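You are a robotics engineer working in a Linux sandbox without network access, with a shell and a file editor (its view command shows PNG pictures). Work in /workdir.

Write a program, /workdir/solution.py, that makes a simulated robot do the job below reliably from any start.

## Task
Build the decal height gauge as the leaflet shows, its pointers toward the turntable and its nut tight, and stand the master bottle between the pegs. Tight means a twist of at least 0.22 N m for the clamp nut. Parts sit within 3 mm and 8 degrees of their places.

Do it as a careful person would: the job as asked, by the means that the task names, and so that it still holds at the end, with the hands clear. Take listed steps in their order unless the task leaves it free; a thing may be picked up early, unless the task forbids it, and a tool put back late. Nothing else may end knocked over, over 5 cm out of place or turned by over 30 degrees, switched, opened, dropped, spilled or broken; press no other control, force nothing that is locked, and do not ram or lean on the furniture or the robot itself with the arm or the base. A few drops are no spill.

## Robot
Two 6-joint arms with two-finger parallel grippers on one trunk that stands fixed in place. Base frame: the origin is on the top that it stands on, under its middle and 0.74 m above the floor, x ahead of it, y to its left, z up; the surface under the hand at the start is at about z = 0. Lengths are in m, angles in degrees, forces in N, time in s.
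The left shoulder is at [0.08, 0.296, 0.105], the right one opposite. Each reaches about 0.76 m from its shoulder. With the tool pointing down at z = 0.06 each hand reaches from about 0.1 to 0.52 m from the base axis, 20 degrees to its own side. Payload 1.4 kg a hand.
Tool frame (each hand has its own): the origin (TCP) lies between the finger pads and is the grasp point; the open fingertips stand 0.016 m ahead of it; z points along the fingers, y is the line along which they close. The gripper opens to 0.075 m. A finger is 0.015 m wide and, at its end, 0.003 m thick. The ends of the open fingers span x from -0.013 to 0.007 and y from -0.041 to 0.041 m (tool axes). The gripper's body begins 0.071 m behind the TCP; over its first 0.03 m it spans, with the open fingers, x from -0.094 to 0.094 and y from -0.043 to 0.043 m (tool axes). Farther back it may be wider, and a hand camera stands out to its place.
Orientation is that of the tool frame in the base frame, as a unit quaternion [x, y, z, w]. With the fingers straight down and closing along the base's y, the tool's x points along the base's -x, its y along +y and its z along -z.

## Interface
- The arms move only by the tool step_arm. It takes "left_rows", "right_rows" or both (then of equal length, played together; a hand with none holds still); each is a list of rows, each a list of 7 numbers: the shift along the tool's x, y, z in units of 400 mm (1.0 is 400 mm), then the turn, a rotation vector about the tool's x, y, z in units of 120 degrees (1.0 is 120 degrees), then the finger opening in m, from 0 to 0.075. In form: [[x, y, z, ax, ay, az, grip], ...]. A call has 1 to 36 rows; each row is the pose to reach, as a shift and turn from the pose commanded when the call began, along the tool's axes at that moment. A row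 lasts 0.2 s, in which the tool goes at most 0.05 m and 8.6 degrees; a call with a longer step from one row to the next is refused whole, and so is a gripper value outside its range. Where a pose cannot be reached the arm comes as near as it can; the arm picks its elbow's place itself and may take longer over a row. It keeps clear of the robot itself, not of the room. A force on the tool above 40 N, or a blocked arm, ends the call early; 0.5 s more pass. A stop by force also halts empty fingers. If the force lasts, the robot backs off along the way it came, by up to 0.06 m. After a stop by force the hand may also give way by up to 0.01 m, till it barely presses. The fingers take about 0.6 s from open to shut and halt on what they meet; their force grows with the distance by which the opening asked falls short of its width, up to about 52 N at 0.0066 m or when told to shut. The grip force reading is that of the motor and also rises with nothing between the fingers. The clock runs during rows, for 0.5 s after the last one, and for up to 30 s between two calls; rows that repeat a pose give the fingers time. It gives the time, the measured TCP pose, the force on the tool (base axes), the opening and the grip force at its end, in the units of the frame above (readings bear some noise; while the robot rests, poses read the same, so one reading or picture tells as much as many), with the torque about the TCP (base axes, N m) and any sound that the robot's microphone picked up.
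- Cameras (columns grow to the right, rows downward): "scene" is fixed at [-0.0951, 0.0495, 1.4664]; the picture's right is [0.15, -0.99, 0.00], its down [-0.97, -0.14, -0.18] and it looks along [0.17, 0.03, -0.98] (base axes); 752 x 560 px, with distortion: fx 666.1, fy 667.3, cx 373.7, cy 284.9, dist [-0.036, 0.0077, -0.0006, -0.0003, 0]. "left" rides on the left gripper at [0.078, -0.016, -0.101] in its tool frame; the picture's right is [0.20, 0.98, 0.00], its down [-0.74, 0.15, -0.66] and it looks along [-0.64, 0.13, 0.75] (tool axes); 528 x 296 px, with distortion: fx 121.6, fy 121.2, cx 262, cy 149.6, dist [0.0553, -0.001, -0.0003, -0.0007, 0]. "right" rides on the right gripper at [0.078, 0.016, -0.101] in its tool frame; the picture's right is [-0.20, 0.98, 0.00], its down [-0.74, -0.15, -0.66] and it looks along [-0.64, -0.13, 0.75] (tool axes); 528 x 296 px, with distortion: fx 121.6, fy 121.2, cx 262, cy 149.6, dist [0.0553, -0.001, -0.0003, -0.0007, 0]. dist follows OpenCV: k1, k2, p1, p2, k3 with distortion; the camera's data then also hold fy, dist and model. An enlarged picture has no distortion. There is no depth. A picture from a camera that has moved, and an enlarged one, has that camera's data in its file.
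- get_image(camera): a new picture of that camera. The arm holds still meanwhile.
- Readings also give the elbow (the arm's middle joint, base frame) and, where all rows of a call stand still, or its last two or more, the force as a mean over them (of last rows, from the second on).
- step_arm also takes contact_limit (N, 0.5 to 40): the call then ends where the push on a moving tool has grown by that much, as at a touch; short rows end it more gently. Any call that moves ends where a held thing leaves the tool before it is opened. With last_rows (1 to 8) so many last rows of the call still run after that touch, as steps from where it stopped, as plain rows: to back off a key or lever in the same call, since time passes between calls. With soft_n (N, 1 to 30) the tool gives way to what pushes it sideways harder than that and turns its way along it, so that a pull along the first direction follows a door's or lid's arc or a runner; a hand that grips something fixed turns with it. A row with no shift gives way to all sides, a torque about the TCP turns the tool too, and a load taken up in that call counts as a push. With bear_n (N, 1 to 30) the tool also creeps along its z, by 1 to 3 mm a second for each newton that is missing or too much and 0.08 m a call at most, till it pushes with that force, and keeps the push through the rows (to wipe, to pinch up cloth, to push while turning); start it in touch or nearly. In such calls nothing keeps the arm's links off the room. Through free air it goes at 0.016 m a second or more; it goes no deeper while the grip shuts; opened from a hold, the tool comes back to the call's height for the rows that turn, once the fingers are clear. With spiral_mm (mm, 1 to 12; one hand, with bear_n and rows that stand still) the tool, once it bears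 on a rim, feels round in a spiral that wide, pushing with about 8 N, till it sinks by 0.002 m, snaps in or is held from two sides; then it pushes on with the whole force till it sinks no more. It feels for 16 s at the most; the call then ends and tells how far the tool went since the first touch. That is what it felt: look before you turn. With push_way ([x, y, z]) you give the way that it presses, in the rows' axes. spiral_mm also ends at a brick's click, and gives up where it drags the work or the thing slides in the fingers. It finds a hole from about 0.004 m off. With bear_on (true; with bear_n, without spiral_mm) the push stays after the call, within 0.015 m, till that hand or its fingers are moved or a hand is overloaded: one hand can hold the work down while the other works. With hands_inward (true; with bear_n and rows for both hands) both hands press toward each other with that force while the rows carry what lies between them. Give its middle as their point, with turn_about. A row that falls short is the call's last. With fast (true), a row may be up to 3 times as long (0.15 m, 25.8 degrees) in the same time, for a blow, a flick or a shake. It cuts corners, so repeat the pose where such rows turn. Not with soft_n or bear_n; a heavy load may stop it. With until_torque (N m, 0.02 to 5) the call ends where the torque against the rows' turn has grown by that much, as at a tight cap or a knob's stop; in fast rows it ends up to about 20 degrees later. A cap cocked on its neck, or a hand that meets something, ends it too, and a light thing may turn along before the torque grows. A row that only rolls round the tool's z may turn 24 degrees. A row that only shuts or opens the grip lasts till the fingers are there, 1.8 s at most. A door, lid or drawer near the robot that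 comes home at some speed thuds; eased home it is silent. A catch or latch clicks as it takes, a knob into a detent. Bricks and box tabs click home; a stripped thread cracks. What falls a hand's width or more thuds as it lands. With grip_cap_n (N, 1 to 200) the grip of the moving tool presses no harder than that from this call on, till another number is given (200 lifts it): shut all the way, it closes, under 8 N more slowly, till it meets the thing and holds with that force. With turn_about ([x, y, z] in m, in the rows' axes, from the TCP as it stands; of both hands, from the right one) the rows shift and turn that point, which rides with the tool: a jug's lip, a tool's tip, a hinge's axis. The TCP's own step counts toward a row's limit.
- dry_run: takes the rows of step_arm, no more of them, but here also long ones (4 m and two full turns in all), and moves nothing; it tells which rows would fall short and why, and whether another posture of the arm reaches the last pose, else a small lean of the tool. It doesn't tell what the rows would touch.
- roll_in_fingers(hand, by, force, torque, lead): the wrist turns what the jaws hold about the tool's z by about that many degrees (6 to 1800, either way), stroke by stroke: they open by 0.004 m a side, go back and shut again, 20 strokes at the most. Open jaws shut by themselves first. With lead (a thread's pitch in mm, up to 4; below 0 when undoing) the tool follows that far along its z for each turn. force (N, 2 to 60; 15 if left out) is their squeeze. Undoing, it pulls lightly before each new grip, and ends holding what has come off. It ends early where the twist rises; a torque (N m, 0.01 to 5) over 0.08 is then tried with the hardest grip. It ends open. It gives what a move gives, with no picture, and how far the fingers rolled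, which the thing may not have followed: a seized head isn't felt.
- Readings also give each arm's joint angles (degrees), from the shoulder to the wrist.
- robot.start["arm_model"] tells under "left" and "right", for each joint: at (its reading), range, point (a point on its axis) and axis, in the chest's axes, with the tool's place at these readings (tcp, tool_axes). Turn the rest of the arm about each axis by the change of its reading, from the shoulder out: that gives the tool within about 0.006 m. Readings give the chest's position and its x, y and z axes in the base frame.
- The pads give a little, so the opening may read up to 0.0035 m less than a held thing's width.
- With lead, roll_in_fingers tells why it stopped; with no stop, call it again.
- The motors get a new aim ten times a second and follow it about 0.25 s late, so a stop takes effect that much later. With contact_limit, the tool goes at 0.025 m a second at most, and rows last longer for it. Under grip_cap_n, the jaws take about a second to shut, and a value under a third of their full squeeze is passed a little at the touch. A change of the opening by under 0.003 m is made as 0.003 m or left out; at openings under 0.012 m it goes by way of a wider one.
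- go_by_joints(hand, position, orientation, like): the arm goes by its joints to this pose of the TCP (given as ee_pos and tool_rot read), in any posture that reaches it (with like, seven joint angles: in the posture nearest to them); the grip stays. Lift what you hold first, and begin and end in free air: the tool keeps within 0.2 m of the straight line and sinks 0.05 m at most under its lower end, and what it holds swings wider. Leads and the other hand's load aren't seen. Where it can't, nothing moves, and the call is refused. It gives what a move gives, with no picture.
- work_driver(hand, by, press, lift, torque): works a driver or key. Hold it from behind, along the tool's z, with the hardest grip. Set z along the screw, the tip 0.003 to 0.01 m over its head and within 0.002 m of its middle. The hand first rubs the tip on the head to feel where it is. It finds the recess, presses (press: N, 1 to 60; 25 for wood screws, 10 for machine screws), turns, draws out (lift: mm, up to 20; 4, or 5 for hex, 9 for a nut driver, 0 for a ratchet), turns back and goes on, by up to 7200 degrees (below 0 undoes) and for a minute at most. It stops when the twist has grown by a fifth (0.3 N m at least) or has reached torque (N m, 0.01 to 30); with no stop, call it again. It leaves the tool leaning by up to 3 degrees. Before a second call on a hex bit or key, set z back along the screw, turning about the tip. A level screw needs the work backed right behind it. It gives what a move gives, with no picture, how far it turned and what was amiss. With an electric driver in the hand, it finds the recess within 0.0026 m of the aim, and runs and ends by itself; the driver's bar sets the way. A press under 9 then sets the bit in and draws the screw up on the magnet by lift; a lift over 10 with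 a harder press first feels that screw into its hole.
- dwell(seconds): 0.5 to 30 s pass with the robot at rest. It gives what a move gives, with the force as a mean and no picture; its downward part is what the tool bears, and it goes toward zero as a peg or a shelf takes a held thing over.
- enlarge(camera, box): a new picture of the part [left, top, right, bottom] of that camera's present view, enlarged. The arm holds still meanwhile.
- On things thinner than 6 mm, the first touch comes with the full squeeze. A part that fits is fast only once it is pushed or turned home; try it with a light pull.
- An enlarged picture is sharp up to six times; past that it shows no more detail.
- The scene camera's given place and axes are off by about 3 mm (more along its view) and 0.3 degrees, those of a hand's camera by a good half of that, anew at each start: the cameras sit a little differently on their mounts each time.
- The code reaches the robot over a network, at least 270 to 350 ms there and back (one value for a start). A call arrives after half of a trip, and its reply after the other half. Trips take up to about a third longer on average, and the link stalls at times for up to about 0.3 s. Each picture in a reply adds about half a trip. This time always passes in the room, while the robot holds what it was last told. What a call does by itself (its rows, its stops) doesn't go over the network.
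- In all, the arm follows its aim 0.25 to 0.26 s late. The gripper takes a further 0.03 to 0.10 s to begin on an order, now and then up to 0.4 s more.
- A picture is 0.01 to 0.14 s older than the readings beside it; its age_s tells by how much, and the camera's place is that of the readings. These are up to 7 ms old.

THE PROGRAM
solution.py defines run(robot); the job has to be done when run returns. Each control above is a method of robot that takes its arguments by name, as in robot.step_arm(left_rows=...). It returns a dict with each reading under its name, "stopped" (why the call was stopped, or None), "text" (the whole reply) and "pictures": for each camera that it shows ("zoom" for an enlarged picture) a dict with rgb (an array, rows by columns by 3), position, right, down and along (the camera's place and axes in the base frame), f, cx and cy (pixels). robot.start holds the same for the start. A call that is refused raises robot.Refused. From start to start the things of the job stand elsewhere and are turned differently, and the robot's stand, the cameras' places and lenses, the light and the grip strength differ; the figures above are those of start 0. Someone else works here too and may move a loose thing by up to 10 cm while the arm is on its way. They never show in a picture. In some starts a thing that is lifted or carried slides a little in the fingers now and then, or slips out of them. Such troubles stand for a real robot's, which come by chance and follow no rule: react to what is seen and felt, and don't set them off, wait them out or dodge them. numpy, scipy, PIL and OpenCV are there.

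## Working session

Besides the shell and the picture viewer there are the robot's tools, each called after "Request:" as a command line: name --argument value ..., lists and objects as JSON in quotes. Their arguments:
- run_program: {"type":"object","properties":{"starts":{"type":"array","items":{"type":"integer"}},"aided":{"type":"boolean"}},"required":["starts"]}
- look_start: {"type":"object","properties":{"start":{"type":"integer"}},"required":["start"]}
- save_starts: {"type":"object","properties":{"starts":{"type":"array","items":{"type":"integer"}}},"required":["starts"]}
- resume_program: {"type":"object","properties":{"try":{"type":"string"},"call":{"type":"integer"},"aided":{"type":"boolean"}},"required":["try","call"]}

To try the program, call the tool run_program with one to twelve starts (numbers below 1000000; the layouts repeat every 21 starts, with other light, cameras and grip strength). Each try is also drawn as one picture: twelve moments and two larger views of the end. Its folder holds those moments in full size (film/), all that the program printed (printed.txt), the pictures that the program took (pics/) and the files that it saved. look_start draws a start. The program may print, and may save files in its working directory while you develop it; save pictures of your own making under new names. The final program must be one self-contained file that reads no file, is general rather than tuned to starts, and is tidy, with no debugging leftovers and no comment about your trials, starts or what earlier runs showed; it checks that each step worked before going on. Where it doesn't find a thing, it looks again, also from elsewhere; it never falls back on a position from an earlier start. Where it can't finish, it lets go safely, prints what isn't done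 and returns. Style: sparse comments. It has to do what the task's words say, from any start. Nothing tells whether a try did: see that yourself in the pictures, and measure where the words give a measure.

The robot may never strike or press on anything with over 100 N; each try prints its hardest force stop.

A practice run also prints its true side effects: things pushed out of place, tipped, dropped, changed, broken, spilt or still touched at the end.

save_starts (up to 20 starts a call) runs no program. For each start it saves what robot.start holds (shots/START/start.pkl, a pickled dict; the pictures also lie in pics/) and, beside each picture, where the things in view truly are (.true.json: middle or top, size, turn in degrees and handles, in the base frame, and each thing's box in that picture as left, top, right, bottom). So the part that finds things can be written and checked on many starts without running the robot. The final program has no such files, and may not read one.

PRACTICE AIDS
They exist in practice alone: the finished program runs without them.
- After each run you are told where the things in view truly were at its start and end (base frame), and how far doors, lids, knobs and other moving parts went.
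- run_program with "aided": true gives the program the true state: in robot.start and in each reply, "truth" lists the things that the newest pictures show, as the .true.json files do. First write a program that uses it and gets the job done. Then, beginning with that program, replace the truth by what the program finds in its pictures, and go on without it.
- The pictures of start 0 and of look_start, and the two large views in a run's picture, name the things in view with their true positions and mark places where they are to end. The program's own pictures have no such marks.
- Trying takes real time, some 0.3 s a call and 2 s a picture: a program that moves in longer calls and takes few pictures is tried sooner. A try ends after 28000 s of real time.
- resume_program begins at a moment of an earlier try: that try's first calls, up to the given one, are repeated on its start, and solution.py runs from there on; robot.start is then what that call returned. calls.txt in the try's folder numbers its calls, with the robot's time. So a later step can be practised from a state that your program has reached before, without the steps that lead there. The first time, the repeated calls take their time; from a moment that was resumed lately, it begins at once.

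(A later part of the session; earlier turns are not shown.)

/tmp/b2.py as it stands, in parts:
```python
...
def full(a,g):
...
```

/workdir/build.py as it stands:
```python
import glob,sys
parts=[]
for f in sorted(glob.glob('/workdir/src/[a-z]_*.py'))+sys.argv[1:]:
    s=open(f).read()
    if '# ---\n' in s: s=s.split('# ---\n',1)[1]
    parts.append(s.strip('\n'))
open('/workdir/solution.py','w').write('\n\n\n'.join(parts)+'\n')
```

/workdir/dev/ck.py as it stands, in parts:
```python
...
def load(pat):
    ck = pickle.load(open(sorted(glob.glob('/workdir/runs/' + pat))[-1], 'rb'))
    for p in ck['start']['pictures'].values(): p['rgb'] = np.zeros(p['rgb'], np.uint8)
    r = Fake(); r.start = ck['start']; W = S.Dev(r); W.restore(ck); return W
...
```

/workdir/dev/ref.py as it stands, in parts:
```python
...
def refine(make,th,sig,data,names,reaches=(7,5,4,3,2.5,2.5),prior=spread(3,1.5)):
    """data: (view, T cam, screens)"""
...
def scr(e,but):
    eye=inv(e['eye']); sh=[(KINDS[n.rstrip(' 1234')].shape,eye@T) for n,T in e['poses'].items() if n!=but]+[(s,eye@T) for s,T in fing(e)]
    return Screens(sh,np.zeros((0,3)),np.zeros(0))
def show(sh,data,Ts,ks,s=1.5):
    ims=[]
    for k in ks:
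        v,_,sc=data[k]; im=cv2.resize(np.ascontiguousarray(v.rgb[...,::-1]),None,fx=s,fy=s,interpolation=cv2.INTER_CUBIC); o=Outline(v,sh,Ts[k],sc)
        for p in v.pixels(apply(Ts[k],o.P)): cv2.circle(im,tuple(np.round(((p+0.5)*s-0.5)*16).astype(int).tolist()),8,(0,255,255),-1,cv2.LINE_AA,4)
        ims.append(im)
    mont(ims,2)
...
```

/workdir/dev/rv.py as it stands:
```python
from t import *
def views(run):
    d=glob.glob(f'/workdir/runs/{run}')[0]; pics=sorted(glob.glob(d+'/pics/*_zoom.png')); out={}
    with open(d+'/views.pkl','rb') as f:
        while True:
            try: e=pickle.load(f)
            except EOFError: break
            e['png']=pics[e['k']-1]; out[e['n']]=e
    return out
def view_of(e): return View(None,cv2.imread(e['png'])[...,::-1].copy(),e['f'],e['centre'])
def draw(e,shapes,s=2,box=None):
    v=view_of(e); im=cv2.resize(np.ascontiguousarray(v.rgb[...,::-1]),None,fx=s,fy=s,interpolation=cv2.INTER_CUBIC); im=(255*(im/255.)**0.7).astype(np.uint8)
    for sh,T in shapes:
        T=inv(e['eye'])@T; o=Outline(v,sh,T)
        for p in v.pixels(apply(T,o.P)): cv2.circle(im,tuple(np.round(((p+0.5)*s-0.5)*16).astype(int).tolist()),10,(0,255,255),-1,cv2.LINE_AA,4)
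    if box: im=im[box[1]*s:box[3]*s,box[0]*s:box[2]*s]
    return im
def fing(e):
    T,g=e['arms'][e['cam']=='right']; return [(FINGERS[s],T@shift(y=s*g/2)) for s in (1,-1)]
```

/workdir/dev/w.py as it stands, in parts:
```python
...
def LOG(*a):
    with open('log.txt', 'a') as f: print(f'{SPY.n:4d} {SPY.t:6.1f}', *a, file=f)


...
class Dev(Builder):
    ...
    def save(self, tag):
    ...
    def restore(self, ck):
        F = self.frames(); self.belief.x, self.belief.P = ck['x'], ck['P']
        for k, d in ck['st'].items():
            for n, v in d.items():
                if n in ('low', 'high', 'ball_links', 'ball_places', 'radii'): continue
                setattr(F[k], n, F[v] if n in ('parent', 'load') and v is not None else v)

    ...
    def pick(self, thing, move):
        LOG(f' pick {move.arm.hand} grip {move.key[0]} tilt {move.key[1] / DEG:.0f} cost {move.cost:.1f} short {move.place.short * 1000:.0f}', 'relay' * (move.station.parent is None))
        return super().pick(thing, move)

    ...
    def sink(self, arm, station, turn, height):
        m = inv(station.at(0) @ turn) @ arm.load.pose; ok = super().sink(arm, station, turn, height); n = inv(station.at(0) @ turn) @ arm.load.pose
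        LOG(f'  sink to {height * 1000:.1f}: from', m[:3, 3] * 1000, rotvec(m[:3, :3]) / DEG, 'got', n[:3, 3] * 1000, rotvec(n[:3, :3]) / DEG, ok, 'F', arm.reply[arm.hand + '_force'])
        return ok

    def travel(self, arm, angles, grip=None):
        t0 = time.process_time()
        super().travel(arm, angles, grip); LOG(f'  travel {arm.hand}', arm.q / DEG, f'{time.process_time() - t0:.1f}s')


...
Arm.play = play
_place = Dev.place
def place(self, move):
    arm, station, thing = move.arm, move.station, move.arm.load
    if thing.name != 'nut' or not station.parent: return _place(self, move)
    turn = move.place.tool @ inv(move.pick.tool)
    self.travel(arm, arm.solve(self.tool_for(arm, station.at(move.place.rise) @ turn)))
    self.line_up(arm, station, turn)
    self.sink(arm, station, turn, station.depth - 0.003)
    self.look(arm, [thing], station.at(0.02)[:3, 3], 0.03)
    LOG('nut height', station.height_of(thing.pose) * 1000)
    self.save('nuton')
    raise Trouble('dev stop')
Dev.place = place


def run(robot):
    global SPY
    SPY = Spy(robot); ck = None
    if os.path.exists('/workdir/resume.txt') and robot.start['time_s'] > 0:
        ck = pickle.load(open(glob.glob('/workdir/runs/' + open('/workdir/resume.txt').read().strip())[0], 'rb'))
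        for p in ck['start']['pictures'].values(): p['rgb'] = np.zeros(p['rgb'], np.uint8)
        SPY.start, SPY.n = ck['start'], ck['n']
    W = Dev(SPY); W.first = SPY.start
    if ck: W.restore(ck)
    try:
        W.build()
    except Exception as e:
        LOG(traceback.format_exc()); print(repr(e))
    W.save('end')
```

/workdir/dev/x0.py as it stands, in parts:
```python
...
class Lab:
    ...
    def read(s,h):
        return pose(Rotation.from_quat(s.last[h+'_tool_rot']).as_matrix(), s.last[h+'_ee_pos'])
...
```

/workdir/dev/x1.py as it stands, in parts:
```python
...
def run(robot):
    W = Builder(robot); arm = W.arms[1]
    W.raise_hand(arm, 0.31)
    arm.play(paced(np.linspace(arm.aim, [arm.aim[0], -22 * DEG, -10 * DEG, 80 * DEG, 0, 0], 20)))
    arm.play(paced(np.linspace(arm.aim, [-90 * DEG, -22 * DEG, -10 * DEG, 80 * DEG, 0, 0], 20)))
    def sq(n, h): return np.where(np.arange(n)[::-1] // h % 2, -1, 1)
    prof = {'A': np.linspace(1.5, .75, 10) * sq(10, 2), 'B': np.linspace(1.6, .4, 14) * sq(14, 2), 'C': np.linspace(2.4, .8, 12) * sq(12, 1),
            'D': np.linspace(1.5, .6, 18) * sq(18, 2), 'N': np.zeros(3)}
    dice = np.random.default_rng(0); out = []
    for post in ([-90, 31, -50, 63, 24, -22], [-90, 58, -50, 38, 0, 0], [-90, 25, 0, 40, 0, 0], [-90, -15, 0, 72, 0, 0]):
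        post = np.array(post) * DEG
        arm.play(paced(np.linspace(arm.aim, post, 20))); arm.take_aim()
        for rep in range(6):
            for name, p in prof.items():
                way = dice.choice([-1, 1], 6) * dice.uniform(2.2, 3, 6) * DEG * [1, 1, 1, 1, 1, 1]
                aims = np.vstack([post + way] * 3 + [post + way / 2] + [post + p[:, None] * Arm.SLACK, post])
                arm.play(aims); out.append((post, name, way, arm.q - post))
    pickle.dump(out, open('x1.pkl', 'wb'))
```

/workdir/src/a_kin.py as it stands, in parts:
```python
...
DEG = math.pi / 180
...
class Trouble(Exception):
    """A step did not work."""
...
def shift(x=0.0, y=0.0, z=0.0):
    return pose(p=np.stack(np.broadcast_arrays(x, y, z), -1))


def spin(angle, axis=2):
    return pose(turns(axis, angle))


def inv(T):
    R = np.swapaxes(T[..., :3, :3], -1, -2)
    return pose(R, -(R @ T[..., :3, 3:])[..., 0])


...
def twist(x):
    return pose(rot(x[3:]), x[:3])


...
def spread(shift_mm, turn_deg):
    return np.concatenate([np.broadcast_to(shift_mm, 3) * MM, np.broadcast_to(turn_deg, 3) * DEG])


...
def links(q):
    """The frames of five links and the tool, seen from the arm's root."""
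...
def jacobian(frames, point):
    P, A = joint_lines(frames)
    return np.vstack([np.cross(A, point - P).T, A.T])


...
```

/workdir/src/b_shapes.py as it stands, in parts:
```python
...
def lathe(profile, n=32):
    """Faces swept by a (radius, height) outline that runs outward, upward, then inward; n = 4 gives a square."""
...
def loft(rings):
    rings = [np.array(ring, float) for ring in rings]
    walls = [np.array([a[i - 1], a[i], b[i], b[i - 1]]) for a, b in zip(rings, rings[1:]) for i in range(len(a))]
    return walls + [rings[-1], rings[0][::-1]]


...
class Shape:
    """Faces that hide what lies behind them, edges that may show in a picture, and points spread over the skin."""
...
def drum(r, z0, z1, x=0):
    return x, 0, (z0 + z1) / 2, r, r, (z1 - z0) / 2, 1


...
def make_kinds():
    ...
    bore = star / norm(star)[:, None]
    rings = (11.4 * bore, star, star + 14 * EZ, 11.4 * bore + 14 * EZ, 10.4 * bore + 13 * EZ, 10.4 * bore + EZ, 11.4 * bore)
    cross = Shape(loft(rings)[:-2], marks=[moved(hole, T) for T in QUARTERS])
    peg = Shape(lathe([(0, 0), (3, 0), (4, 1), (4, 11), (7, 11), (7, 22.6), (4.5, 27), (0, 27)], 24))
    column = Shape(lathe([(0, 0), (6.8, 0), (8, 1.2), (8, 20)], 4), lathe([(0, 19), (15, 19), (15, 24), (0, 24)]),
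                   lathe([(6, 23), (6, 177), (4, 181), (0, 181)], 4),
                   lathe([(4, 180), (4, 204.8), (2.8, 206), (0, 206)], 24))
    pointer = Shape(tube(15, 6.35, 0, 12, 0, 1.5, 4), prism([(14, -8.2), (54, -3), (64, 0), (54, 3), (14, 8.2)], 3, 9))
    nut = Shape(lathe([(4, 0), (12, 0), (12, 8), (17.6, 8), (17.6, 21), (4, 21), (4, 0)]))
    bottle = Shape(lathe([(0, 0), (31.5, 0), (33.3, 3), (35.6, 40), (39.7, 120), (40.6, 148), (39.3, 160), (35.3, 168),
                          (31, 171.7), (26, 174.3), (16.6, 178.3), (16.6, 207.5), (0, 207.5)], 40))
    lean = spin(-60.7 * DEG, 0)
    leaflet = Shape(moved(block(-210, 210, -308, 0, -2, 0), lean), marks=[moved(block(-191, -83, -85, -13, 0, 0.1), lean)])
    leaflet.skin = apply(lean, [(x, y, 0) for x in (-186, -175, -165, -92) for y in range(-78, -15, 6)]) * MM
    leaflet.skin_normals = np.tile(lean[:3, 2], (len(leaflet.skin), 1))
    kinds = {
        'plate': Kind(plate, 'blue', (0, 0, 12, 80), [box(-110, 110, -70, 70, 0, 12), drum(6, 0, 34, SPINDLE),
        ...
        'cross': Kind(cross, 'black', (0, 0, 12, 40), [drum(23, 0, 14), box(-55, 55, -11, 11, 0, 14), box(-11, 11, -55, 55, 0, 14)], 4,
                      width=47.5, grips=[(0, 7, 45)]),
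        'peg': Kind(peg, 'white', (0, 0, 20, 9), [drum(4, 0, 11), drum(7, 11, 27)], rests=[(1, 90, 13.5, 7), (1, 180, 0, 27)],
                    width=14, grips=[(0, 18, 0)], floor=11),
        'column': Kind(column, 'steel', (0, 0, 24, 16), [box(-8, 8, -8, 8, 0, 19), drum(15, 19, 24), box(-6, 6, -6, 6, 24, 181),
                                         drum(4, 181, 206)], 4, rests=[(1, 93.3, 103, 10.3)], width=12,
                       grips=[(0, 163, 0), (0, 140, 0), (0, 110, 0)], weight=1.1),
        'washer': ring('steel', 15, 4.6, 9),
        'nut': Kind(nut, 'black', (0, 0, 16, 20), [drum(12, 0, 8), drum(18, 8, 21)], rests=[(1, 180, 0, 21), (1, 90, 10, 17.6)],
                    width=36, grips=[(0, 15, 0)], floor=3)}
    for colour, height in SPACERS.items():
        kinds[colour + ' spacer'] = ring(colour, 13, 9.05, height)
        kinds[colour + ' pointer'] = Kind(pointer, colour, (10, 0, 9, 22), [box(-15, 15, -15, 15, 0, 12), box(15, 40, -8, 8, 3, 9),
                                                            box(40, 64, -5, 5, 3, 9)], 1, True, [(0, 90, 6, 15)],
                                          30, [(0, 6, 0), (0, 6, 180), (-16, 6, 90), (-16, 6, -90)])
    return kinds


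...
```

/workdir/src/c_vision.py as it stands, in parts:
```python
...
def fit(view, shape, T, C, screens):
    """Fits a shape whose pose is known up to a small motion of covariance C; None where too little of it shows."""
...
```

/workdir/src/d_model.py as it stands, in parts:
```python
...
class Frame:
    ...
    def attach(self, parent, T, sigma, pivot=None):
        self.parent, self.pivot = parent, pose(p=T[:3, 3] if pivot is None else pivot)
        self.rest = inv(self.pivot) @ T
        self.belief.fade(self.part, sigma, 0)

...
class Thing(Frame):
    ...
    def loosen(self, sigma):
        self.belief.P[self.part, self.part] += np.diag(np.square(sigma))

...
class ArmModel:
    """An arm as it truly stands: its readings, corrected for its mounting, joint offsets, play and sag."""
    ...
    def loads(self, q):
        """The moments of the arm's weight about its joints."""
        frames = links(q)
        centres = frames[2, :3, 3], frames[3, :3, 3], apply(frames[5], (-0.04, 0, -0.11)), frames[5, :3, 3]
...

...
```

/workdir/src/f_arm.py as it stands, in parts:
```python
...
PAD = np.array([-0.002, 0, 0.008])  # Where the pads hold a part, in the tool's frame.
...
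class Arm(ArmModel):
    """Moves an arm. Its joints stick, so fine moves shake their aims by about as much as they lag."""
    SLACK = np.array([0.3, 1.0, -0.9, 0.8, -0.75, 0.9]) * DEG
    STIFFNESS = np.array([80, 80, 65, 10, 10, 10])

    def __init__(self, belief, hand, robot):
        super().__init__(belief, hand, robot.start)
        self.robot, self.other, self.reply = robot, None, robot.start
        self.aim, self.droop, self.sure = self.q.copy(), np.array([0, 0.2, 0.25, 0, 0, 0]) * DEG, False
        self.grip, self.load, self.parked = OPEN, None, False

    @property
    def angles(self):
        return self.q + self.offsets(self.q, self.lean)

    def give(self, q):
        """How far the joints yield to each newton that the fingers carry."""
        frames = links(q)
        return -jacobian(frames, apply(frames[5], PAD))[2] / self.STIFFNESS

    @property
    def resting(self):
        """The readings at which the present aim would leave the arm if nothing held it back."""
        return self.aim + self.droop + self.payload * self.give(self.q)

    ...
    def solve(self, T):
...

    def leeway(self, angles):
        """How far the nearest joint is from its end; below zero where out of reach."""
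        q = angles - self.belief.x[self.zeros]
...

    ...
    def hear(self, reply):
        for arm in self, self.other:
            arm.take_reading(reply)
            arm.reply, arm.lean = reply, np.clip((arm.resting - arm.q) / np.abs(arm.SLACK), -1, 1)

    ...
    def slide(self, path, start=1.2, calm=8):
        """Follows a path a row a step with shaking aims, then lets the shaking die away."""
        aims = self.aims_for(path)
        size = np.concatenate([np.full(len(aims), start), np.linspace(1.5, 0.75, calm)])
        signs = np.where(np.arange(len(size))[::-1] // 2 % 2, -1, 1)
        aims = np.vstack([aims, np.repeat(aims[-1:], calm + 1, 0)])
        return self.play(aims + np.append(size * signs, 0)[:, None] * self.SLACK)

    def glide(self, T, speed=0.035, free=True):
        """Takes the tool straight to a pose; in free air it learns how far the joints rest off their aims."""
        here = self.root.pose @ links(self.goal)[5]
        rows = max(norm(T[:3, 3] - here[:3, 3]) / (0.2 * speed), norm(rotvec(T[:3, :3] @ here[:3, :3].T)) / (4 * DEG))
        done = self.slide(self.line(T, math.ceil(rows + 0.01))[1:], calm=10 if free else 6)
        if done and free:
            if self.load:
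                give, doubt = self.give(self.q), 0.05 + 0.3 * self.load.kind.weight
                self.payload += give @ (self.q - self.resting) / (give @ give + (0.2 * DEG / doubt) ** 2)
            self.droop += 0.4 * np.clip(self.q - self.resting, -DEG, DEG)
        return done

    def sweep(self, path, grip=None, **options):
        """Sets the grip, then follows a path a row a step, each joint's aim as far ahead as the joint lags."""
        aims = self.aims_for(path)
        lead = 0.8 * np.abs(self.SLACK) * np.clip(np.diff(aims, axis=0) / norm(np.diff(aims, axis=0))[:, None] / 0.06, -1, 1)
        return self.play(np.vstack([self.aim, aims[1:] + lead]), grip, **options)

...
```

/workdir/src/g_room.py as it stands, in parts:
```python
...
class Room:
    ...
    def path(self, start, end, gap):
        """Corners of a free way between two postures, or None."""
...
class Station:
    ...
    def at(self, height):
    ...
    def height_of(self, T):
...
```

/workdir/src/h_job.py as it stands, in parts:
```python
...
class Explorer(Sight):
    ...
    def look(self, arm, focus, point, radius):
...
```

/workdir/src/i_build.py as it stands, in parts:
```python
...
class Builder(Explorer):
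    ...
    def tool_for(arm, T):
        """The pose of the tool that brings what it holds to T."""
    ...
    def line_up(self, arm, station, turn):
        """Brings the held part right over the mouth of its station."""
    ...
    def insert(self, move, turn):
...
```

```bash
cd /workdir; cat > /tmp/a.py <<'E'
import sys; sys.path.insert(0,'/workdir/src')
from d_model import *
import pickle
np.set_printoptions(precision=1,suppress=True,linewidth=200)
class A: payload=0
for s in (13,34):
    out=pickle.load(open(f'/workdir/runs/020_start{s}/x1.pkl','rb'))
    for k in (0,1,2):
        o=out[30*k:30*k+30]; print(s,o[0][0]/DEG,'loads',ArmModel.loads(A,o[0][0]))
        for n in 'NAD':
            print('  ',n,' '.join(f"{'+' if r[2][1]>0 else '-'}{'+' if r[2][2]>0 else '-'}({r[3][1]/DEG:.1f},{r[3][2]/DEG:.1f})" for r in sorted(o,key=lambda r:(r[2][1]>0,r[2][2]>0)) if r[1]==n))
print(ArmModel.loads(A,np.array([0,-15,0,72,0,0])*DEG))
E
python /tmp/a.py
```

```text
13 [-90.  31. -50.  63.  24. -22.] loads [ 0.   8.2  4.5  0.9 -0.1  0. ]
   N --(-0.8,-0.9) -+(-0.7,-0.2) -+(-0.7,-0.6) +-(0.8,-0.3) +-(1.0,0.5) ++(1.3,0.3)
   A --(0.2,-0.7) +-(0.4,-0.2) ++(0.1,0.1) ++(0.5,-0.5) ++(0.5,0.1) ++(0.6,0.3)
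   D --(0.3,-0.4) --(0.0,-0.3) --(0.2,-0.1) -+(-0.1,0.2) +-(0.3,-0.4) +-(0.2,0.3)
13 [-90.  58. -50.  38.   0.   0.] loads [ 0.  11.2  5.1  0.9 -0.  -0. ]
   N --(-1.4,-0.3) --(-0.8,0.1) +-(0.7,0.0) +-(0.7,0.8) +-(0.3,-1.2) ++(0.5,1.9)
   A --(-0.4,0.2) --(-0.5,0.5) +-(0.9,0.2) +-(0.7,0.1) ++(0.4,0.3) ++(1.0,-0.5)
   D --(-0.1,-0.1) --(-0.5,0.1) -+(-0.1,0.2) +-(0.8,0.0) +-(0.6,0.4) ++(0.8,0.6)
13 [-90.  25.   0.  40.   0.   0.] loads [0.  7.7 4.7 0.5 0.  0. ]
   N --(-1.0,-0.9) --(-1.1,-0.6) --(-1.3,-0.3) -+(-0.9,0.6) +-(1.0,-0.8) ++(1.3,0.9)
   A --(0.5,-0.2) -+(0.2,-0.0) -+(0.1,0.2) +-(0.5,0.1) +-(0.5,0.1) ++(0.5,0.1)
   D --(0.4,0.4) --(0.5,0.0) --(0.3,0.2) --(0.5,0.1) -+(-0.1,0.2) ++(0.2,0.2)
34 [-90.  31. -50.  63.  24. -22.] loads [ 0.   8.2  4.5  0.9 -0.1  0. ]
   N --(-1.4,0.1) -+(-0.9,0.6) -+(-0.7,0.1) +-(1.6,-0.7) +-(1.0,0.5) ++(1.5,0.7)
   A --(-0.2,0.5) +-(0.5,0.2) ++(0.1,-0.2) ++(0.3,-0.3) ++(0.3,-0.5) ++(0.5,0.5)
   D --(0.5,0.0) --(-0.2,-0.1) --(0.2,-0.7) -+(0.1,0.2) +-(0.5,-0.7) +-(0.4,-0.0)
34 [-90.  58. -50.  38.   0.   0.] loads [ 0.  11.2  5.1  0.9 -0.  -0. ]
   N --(-0.6,-0.0) --(-1.3,1.0) +-(1.0,-1.0) +-(0.7,-0.4) +-(0.8,-0.7) ++(1.3,1.6)
   A --(-0.0,-0.1) --(-0.1,-0.1) +-(1.0,0.1) +-(0.4,0.8) ++(1.1,0.4) ++(0.9,-0.3)
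   D --(-0.3,0.0) --(-0.4,0.4) -+(-0.5,0.1) +-(1.0,0.3) +-(0.8,0.0) ++(0.7,-0.4)
34 [-90.  25.   0.  40.   0.   0.] loads [0.  7.7 4.7 0.5 0.  0. ]
   N --(-0.9,-0.4) --(-0.8,-0.5) --(-1.2,-0.7) -+(-0.9,0.5) +-(1.0,-0.5) ++(1.8,0.4)
   A --(0.2,0.0) -+(0.1,-0.0) -+(-0.2,0.3) +-(0.6,0.2) +-(0.5,0.1) ++(0.5,-0.1)
   D --(0.3,0.1) --(0.4,0.3) --(0.0,0.2) --(0.1,0.0) -+(-0.1,0.0) ++(0.2,0.0)
[0.  2.6 4.4 0.7 0.  0. ]
```

```bash
cd /workdir; python - <<'E'
s=open('dev/x1.py').read()
a=s.index("    prof ="); b=s.index("    dice")
s=s[:a]+"""    def P(hi, lo, n, h=2, j3=1, quad=0):
        p = (np.linspace(hi, lo, n) * sq(n, h))[:, None] * np.ones(6); p[:, 2] *= j3
        if quad: p[:, 2] = np.linspace(hi, lo, n) * sq(n + 1, h)[:-1]
        return p
    prof = {'E': P(1.5, .7, 10), 'F': P(1.5, .55, 14), 'G': P(1.5, .55, 14, j3=-1), 'H': P(1.5, .55, 14, quad=1), 'I': P(1.4, .6, 18, h=3)}
"""+s[b:]
s=s.replace(", [-90, 25, 0, 40, 0, 0], [-90, -15, 0, 72, 0, 0])",", [-90, 42, -22, 35, 0, 0])")
s=s.replace("post + p[:, None] * Arm.SLACK","post + p * slack")
s=s.replace("        for rep in range(6):","        slack = Arm.SLACK.copy(); slack[1] = (0.3 + 0.125 * abs(arm.loads(post)[1])) * DEG\n        for rep in range(7):")
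open('dev/x1.py','w').write(s)
E
python build.py dev/x1.py
```

```text
(no output)
```

Request:
run_program --starts '[13]'

```text
start 13: the program ran to its end; ended at 536 s after 115 calls; force stops 0; side effects: none; picture: runs/021_start13/film.png
truly, at the start (base frame, m): bronze bush middle [0.209, 0.357, 0.011], turned -165.0 degrees; thrust bearing middle [0.248, 0.425, 0.006], turned -18.0 degrees; turntable cross middle [0.181, 0.619, 0.007], turned 122.0 degrees; centring peg middle [0.38, 0.603, 0.017], turned -90.0 degrees; centring peg middle [0.38, 0.558, 0.017], turned -90.0 degrees; centring peg middle [0.38, 0.513, 0.017], turned -90.0 degrees; centring peg middle [0.352, 0.404, 0.014], turned -121.0 degrees; square column middle [0.176, 0.098, 0.103], turned -170.0 degrees; yellow spacer middle [0.322, -0.174, 0.008], turned 46.0 degrees; yellow pointer middle [0.285, -0.016, 0.006], turned -170.0 degrees; green spacer middle [0.49, 0.102, 0.014], turned -57.0 degrees; green pointer middle [0.267, -0.121, 0.006], turned -172.0 degrees; orange spacer middle [0.425, -0.143, 0.023], turned 39.0 degrees; orange pointer middle [0.323, 0.062, 0.006], turned -121.0 degrees; purple spacer middle [0.475, 0.054, 0.01], turned -85.0 degrees; purple pointer middle [0.325, -0.069, 0.006], turned -180.0 degrees
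truly, at the end (base frame, m): bronze bush middle [0.209, 0.357, 0.011], turned -165.0 degrees; thrust bearing middle [0.248, 0.425, 0.006], turned -18.0 degrees; turntable cross middle [0.181, 0.619, 0.007], turned 122.0 degrees; centring peg middle [0.38, 0.603, 0.017], turned -90.0 degrees; centring peg middle [0.38, 0.558, 0.017], turned -90.0 degrees; centring peg middle [0.38, 0.513, 0.017], turned -90.0 degrees; centring peg middle [0.352, 0.404, 0.014], turned -121.0 degrees; square column middle [0.176, 0.098, 0.103], turned -170.0 degrees; yellow spacer middle [0.322, -0.174, 0.008], turned 46.0 degrees; yellow pointer middle [0.285, -0.016, 0.006], turned -170.0 degrees; green spacer middle [0.49, 0.102, 0.014], turned -57.0 degrees; green pointer middle [0.267, -0.121, 0.006], turned -172.0 degrees; orange spacer middle [0.425, -0.143, 0.023], turned 39.0 degrees; orange pointer middle [0.323, 0.062, 0.006], turned -121.0 degrees; purple spacer middle [0.475, 0.054, 0.01], turned -85.0 degrees; purple pointer middle [0.325, -0.069, 0.006], turned -180.0 degrees
```

```bash
cd /workdir; cat > /tmp/a.py <<'E'
import sys; sys.path.insert(0,'/workdir/src')
from a_kin import *
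import pickle
np.set_printoptions(precision=2,suppress=True,linewidth=200)
for s in (13,):
    out=pickle.load(open(f'/workdir/runs/021_start{s}/x1.pkl','rb'))
    for k in range(3):
        o=out[35*k:35*k+35]; post=o[0][0]; F=links(post); J=jacobian(F,F[5,:3,3])[:3]
        mean=np.mean([r[3] for r in o],0)
        print(s,post/DEG,'mean',mean/DEG)
        for n in 'EFGHI':
            R=np.array([r[3] for r in o if r[1]==n]); w=np.sign([r[2] for r in o if r[1]==n]); print('   ',n,'m',R.mean(0)[1:4]/DEG,'sd',R.std(0)[1:4]/DEG,'corr',((R-R.mean(0))*w).mean(0)[1:4]/DEG,'tcp sd',(R@J.T).std(0)*1000)
E
python /tmp/a.py
```

```text
13 [-90.  31. -50.  63.  24. -22.] mean [ 0.01  0.18  0.15  0.03 -0.12  0.04]
    E m [ 0.27 -0.    0.15] sd [0.18 0.34 0.26] corr [-0.06  0.28  0.24] tcp sd [0.15 0.43 1.71]
    F m [ 0.04  0.18 -0.09] sd [0.07 0.22 0.09] corr [ 0.01 -0.09  0.02] tcp sd [0.25 0.46 1.44]
    G m [ 0.13  0.22 -0.03] sd [0.07 0.51 0.16] corr [0.03 0.14 0.04] tcp sd [0.45 0.31 3.03]
    H m [0.13 0.27 0.02] sd [0.14 0.2  0.1 ] corr [ 0.01 -0.05  0.03] tcp sd [0.44 0.51 1.83]
    I m [0.34 0.08 0.11] sd [0.19 0.31 0.26] corr [-0.12 -0.01  0.1 ] tcp sd [0.38 0.21 1.85]
13 [-90.  58. -50.  38.   0.   0.] mean [ 0.02  0.29  0.03  0.08 -0.01 -0.02]
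    E m [ 0.47 -0.17  0.26] sd [0.18 0.24 0.12] corr [-0.1  -0.08  0.05] tcp sd [0.54 0.92 3.18]
    F m [0.31 0.14 0.01] sd [0.1  0.15 0.16] corr [-0.02  0.08  0.  ] tcp sd [0.22 0.46 1.05]
    G m [0.21 0.06 0.07] sd [0.21 0.23 0.16] corr [ 0.1   0.1  -0.07] tcp sd [0.3 0.5 2.3]
    H m [0.27 0.05 0.05] sd [0.22 0.39 0.23] corr [-0.04  0.03 -0.05] tcp sd [0.33 0.91 3.27]
    I m [0.17 0.08 0.01] sd [0.13 0.18 0.14] corr [0.01 0.11 0.02] tcp sd [0.31 0.55 1.83]
13 [-90.  42. -22.  35.   0.   0.] mean [ 0.04  0.27  0.17  0.02 -0.04  0.  ]
    E m [0.36 0.03 0.12] sd [0.15 0.26 0.12] corr [-0.03  0.15  0.  ] tcp sd [0.52 0.64 1.14]
    F m [ 0.26  0.25 -0.04] sd [0.21 0.17 0.11] corr [-0.1 -0.  -0. ] tcp sd [0.35 0.49 2.03]
    G m [0.22 0.11 0.02] sd [0.12 0.22 0.1 ] corr [0.01 0.1  0.04] tcp sd [0.36 1.12 1.6 ]
    H m [0.23 0.21 0.05] sd [0.12 0.13 0.09] corr [-0.03  0.01 -0.03] tcp sd [0.27 0.68 1.49]
    I m [ 0.26  0.26 -0.06] sd [0.14 0.21 0.16] corr [-0.06  0.06 -0.02] tcp sd [0.22 0.65 1.11]
```

```bash
cd /workdir/dev; cat > /tmp/a.py <<'E'
import sys; sys.path.insert(0,'/workdir/dev')
from ref import *
def make(ro,ri,z0,z1,rb,rh,ch):
    a=np.radians((np.arange(12)[:,None]*30+[-11,-3.5,3.5,11]).ravel()); r=np.tile([ri,ro,ro,ri],12)
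    u=np.c_[np.cos(a),np.sin(a)]
    rings=[np.c_[u*np.reshape(rr,(-1,1)),np.full(48,z)] for rr,z in ((rh,0),(rb,0),(rb,z0),(r,z0),(r,z1),(rh+ch,z1),(rh,z1-ch),(rh,0))]
    return Shape(loft(rings)[:-2])
V=views('019_start13'); data=[]
th=[18,16.7,7.5,22,10,4,1]
for n in (470,471,473,480,482,484):
    e=V[n]; v=view_of(e); T=inv(e['eye'])@e['poses']['nut']; sc=scr(e,'nut'); sh=make(*th)
    fs=[(fit(v,sh,T@spin(y*DEG),np.diag(spread(1.5,(1,1,3))**2),sc),y) for y in range(0,30,5)]
    f,y=max(fs,key=lambda p:p[0].score); print(n,[round(f.score,2) for f,_ in fs]); data.append((v,T@spin(y*DEG)@twist(f.motion),sc))
sh,Ts=refine(make,th,[.02,1,1.5,1.5,2,1,1],data,'ro ri z0 z1 rb rh ch',prior=spread(3,(1.5,1.5,5)))
for (v,_,sc),T,n in zip(data,Ts,(470,471,473,480,482,484)): print(fit(v,sh,T,np.diag(spread(.5,.5)**2),sc).score, (V[n]['eye']@T)[:3,3]*1000)
show(sh,data,Ts,[1,2,4,5],1.25)
E
python /tmp/a.py
```

```text
470 [0.02, 0.02, 0.02, 0.02, 0.02, 0.01]
471 [0.07, 0.09, 0.07, 0.07, 0.06, 0.07]
473 [0.14, 0.14, 0.17, 0.24, 0.2, 0.23]
480 [0.13, 0.11, 0.11, 0.13, 0.1, 0.14]
482 [0.15, 0.17, 0.21, 0.16, 0.16, 0.16]
484 [0.39, 0.32, 0.32, 0.41, 0.42, 0.42]
res 1.0108606634680362 ro=18.00±0.02 ri=16.75±0.14 z0=6.95±0.19 z1=21.69±0.20 rb=10.30±0.31 rh=3.78±0.43 ch=1.07±0.41
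0.018343287601169805 [404.41 -37.11  -1.29]
0.0814521001314653 [406.04 -36.43  -0.33]
0.292825057198039 [407.97 -35.26  -2.92]
0.23304772295414738 [292.06 161.4  240.59]
0.2473910679117415 [290.52 162.38 229.11]
0.4143799079135349 [294.76 163.29 222.34]
```

View /tmp/v.png

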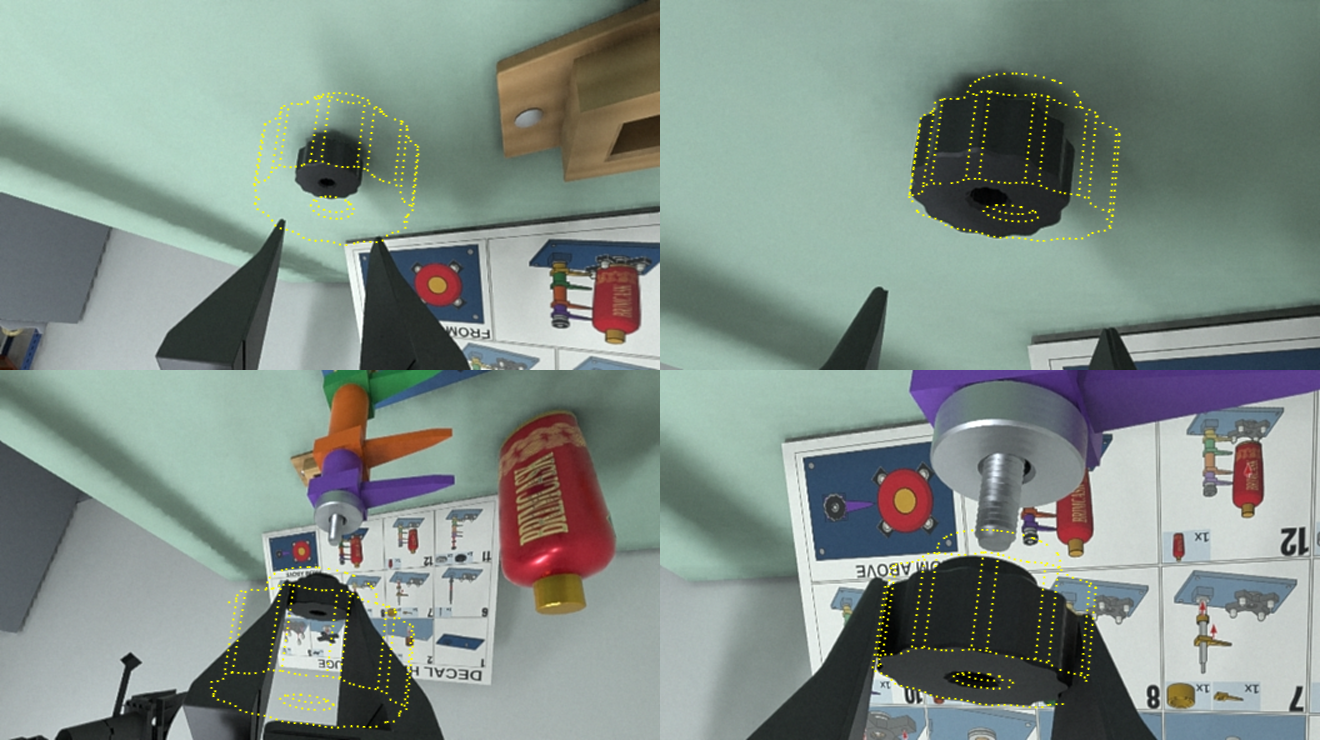

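```bash
cd /workdir/dev; python - <<'E'
s=open('rv.py').read()
s=s.replace("            e['png']=pics[e['k']-1]; out[e['n']]=e\n","            out[e['n']]=e\n    off=len(pics)-max(e['k'] for e in out.values()) if min(out)>30 else 0\n    for e in out.values(): e['png']=pics[e['k']-1+off]\n")
open('rv.py','w').write(s)
E
python /tmp/a.py
```

```text
470 [0.58, 0.59, 0.61, 0.51, 0.44, 0.6]
471 [0.53, 0.51, 0.44, 0.36, 0.45, 0.5]
473 [0.58, 0.61, 0.59, 0.48, 0.61, 0.62]
480 [0.51, 0.52, 0.57, 0.54, 0.56, 0.56]
482 [0.54, 0.46, 0.52, 0.43, 0.5, 0.57]
484 [0.55, 0.56, 0.55, 0.46, 0.46, 0.58]
res 0.6193661442884763 ro=18.00±0.02 ri=16.74±0.08 z0=8.24±0.15 z1=22.29±0.15 rb=9.50±0.16 rh=3.95±0.10 ch=0.72±0.09
0.6795635292157428 [406.43 -38.19  -3.46]
0.547083464131815 [404.86 -36.95  -2.6 ]
0.6713926940396 [405.63 -37.66  -2.53]
0.5578564765921902 [287.14 160.75 241.72]
0.608440734885888 [290.87 162.65 223.98]
0.6234315206363332 [292.47 162.29 216.4 ]
```

View /tmp/v.png

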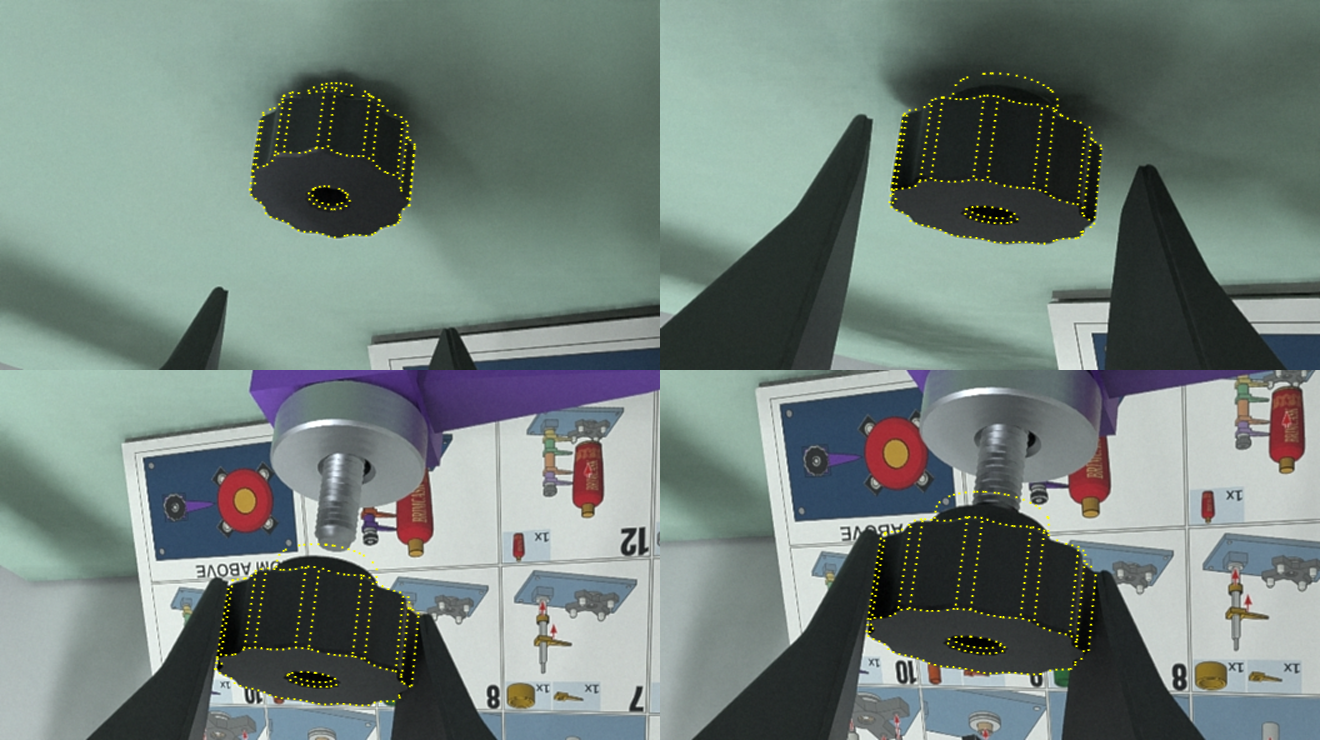

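```bash
cd /workdir/dev; cat > /tmp/b.py <<'E'
import sys; sys.path.insert(0,'/workdir/dev')
from ref import *
def make(ro,z0,z1,rb,rh):
    return Shape(lathe([(rh,0),(rb,0),(rb,z0),(ro,z0),(ro,z1),(rh,z1),(rh,0)]))
V=views('019_start13'); data=[]
th=[17.5,6,20,10,4.5]
for n in (470,471,473,480,482,484):
    e=V[n]; v=view_of(e); T=inv(e['eye'])@shift(z=0.001)@e['poses']['nut']; sc=scr(e,'nut'); sh=make(*th)
    f=fit(v,sh,T,np.diag(spread(1.,(1,1,0))**2),sc); print(n,f.score); data.append((v,T@twist(f.motion),sc))
sh,Ts=refine(make,th,[1,1.5,.02,2,1],data,'ro z0 z1 rb rh',prior=spread(1,(1.,1.,.01)))
for (v,_,sc),T,n in zip(data,Ts,(470,471,473,480,482,484)): print(fit(v,sh,T,np.diag(spread(.5,.5)**2),sc).score, (V[n]['eye']@T)[:3,3]*1000)
print([t for t in V[470]['truth'] if 'nut' in t['name']])
E
python /tmp/b.py
```

```text
470 0.7193021631620513
471 0.4571870941326328
473 0.6927179008211427
480 0.7545756073377957
482 0.7202493969843271
484 0.6590372273749211
res 0.5841916760582039 ro=17.68±0.05 z0=6.25±0.05 z1=20.00±0.02 rb=9.24±0.12 rh=4.88±0.07
0.7428633516082409 [404.98 -37.18  -0.39]
0.5745469894430065 [404.48 -36.58   0.01]
0.789917239150833 [404.81 -36.81   0.1 ]
0.7959447023223555 [289.9  158.43 243.07]
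0.7486532368710855 [290.9  162.61 226.26]
0.7229993007751234 [292.54 162.13 218.64]
[{'name': 'clamp nut', 'centre': [0.41, -0.038, 0.01], 'size': [0.036, 0.036, 0.02], 'yaw': -103.0, 'tilt': 0, 'foot_top_z': [0.0, 0.02]}]
```

```bash
cd /workdir; python - <<'E'
p='src/b_shapes.py'; s=open(p).read()
s=s.replace("lathe([(4, 0), (12, 0), (12, 8), (17.6, 8), (17.6, 21), (4, 21), (4, 0)])","lathe([(4.9, 0), (9.3, 0), (9.3, 6.2), (17.7, 6.2), (17.7, 20), (4.9, 20), (4.9, 0)])")
s=s.replace("[drum(12, 0, 8), drum(18, 8, 21)], rests=[(1, 180, 0, 21), (1, 90, 10, 17.6)]","[drum(10, 0, 6), drum(18, 6, 20)], rests=[(1, 180, 0, 20), (1, 90, 13, 17.6)]")
s=s.replace("grips=[(0, 15, 0)], floor=3)","grips=[(0, 14, 0)], floor=2)")
open(p,'w').write(s)

p='src/f_arm.py'; s=open(p).read()
s=s.replace("""    SLACK = np.array([0.3, 1.0, -0.9, 0.8, -0.75, 0.9]) * DEG
""","""    SHAKE = np.array([1, 1, -1, 1, -1, 1])
""")
s=s.replace("""    def give(self, q):""","""    @property
    def slack(self):
        \"\"\"How far the joints lag behind their aims; they stick the harder the more they carry.\"\"\"
        return ([0.3, 0.35, 0.3, 0.7, 0.7, 0.75] + np.abs(self.loads(self.q)) * [0, 0.12, 0.13, 0.15, 0.15, 0]) * DEG

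    def give(self, q):""")
s=s.replace("/ np.abs(arm.SLACK), -1, 1)","/ arm.slack, -1, 1)")
s=s.replace("np.linspace(1.5, 0.75, calm)","np.linspace(1.5, 0.55, calm)")
s=s.replace("[:, None] * self.SLACK)","[:, None] * self.slack * self.SHAKE)")
s=s.replace("calm=10 if free else 6","calm=14 if free else 10")
s=s.replace("0.8 * np.abs(self.SLACK) *","0.8 * self.slack *")
s=s.replace("np.array([0, 0.2, 0.25, 0, 0, 0]) * DEG","np.array([0, 0.2, 0.2, 0, 0, 0]) * DEG")
s=s.replace("self.droop += 0.4 *","self.droop += 0.3 *")
open(p,'w').write(s)

p='dev/w.py'; s=open(p).read()
a=s.index("_place = Dev.place"); b=s.index("def run(robot)")
s=s[:a]+'''_place = Dev.place
def place(self, move):
    arm, station, thing = move.arm, move.station, move.arm.load
    if thing.name != 'nut' or not station.parent: return _place(self, move)
    turn = move.place.tool @ inv(move.pick.tool)
    self.travel(arm, arm.solve(self.tool_for(arm, station.at(move.place.rise) @ turn)))
    self.line_up(arm, station, turn)
    self.sink(arm, station, turn, station.depth - 0.006)
    self.look(arm, [thing], station.at(0.02)[:3, 3], 0.03)
    def rep(tag):
        r = arm.reply; n = inv(station.at(0)) @ arm.pose @ shift(*PAD)
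        LOG(tag, f'nut h {station.height_of(thing.pose) * 1000:.2f} pad', n[:3, 3] * 1000, f'gap {arm.gap * 1000:.1f} F', r[arm.hand + '_force'], 'M', r[arm.hand + '_ft_torque'], r[arm.hand + '_gripper_force'], r['stopped'])
    rep('on')
    self.save('nuton')
    tool = turn @ inv(thing.pose) @ arm.pose
    def path(h, yaws): return arm.solve(station.at(h) @ spin(yaws * DEG) @ tool)
    yaws = np.arange(66, -67, -6); A = path(0.013, yaws); ok = (arm.leeway(A) > 4 * DEG) & (abs(A[:, 4]) < 62 * DEG); yaws = yaws[ok]; LOG(yaws)
    h = station.height_of(thing.pose) - 0.002
    arm.sweep(path(h, yaws[yaws >= 0][::-1])); rep('back')
    for k in range(14):
        arm.sweep(path(h, yaws), 0.0, **({'until_torque': 0.25} if k % 2 else {})); rep('turned')
        if k == 0:
            thing.attach(station.parent, shift(z=station.height_of(thing.pose)) @ station.local, spread((0.5, 0.5, 1), (1, 1, 0))); arm.load, arm.payload = None, 0.0
            thing.play = spread((1, 1, 3), (3, 3, 0))
        arm.sweep(path(h + 0.002 * (k == 0), yaws[::-1]), 0.052)
        thing.loosen(spread((0.1, 0.1, 0.7), (0.3, 0.3, 0)))
        self.look(arm, [thing], station.at(0.015)[:3, 3], 0.03); rep('open')
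        h = station.height_of(thing.pose) - 0.001
    raise Trouble('dev stop')
Dev.place = place


'''+s[b:]
s=s.replace("    if ck: W.restore(ck)\n","    if ck:\n        W.restore(ck)\n        for a in W.arms: a.sure = False; a.droop = np.array([0, 0.2, 0.2, 0, 0, 0]) * DEG\n")
open(p,'w').write(s)
E
python build.py dev/w.py; echo '019_start13/ck_0467*' > resume.txt
```

```text
(no output)
```

Request:
resume_program --try "019_start13" --call 467 --aided true

```text
start 13: the program ran to its end; ended at 1103 s after 61 calls; force stops 0; side effects: none; picture: runs/022_start13/film.png
truly, at the start (base frame, m): bronze bush middle [0.209, 0.357, 0.011], turned -165.0 degrees; thrust bearing middle [0.248, 0.425, 0.006], turned -18.0 degrees; turntable cross middle [0.181, 0.619, 0.007], turned 122.0 degrees; centring peg middle [0.38, 0.603, 0.017], turned -90.0 degrees; centring peg middle [0.38, 0.558, 0.017], turned -90.0 degrees; centring peg middle [0.38, 0.513, 0.017], turned -90.0 degrees; centring peg middle [0.352, 0.404, 0.014], turned -121.0 degrees; square column middle [0.176, 0.098, 0.103], turned -170.0 degrees; yellow spacer middle [0.322, -0.174, 0.008], turned 46.0 degrees; yellow pointer middle [0.285, -0.016, 0.006], turned -170.0 degrees; green spacer middle [0.49, 0.102, 0.014], turned -57.0 degrees; green pointer middle [0.267, -0.121, 0.006], turned -172.0 degrees; orange spacer middle [0.425, -0.143, 0.023], turned 39.0 degrees; orange pointer middle [0.323, 0.062, 0.006], turned -121.0 degrees; purple spacer middle [0.475, 0.054, 0.01], turned -85.0 degrees; purple pointer middle [0.325, -0.069, 0.006], turned -180.0 degrees
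truly, at the end (base frame, m): turntable cross middle [0.296, 0.27, 0.03], turned 90.0 degrees; centring peg middle [0.326, 0.3, 0.039], turned -135.0 degrees; square column middle [0.295, 0.162, 0.116], turned -93.0 degrees; yellow pointer middle [0.296, 0.186, 0.059], turned -93.0 degrees; purple pointer middle [0.296, 0.186, 0.188], turned -93.0 degrees; thick washer middle [0.296, 0.162, 0.199], turned 78.0 degrees; master bottle middle [0.46, 0.327, 0.104], turned -62.0 degrees; clamp nut middle [0.295, 0.162, 0.216], turned 58.0 degrees; gauge leaflet middle [0.63, 0.104, 0.133], turned -90.0 degrees
Trouble('dev stop')
```

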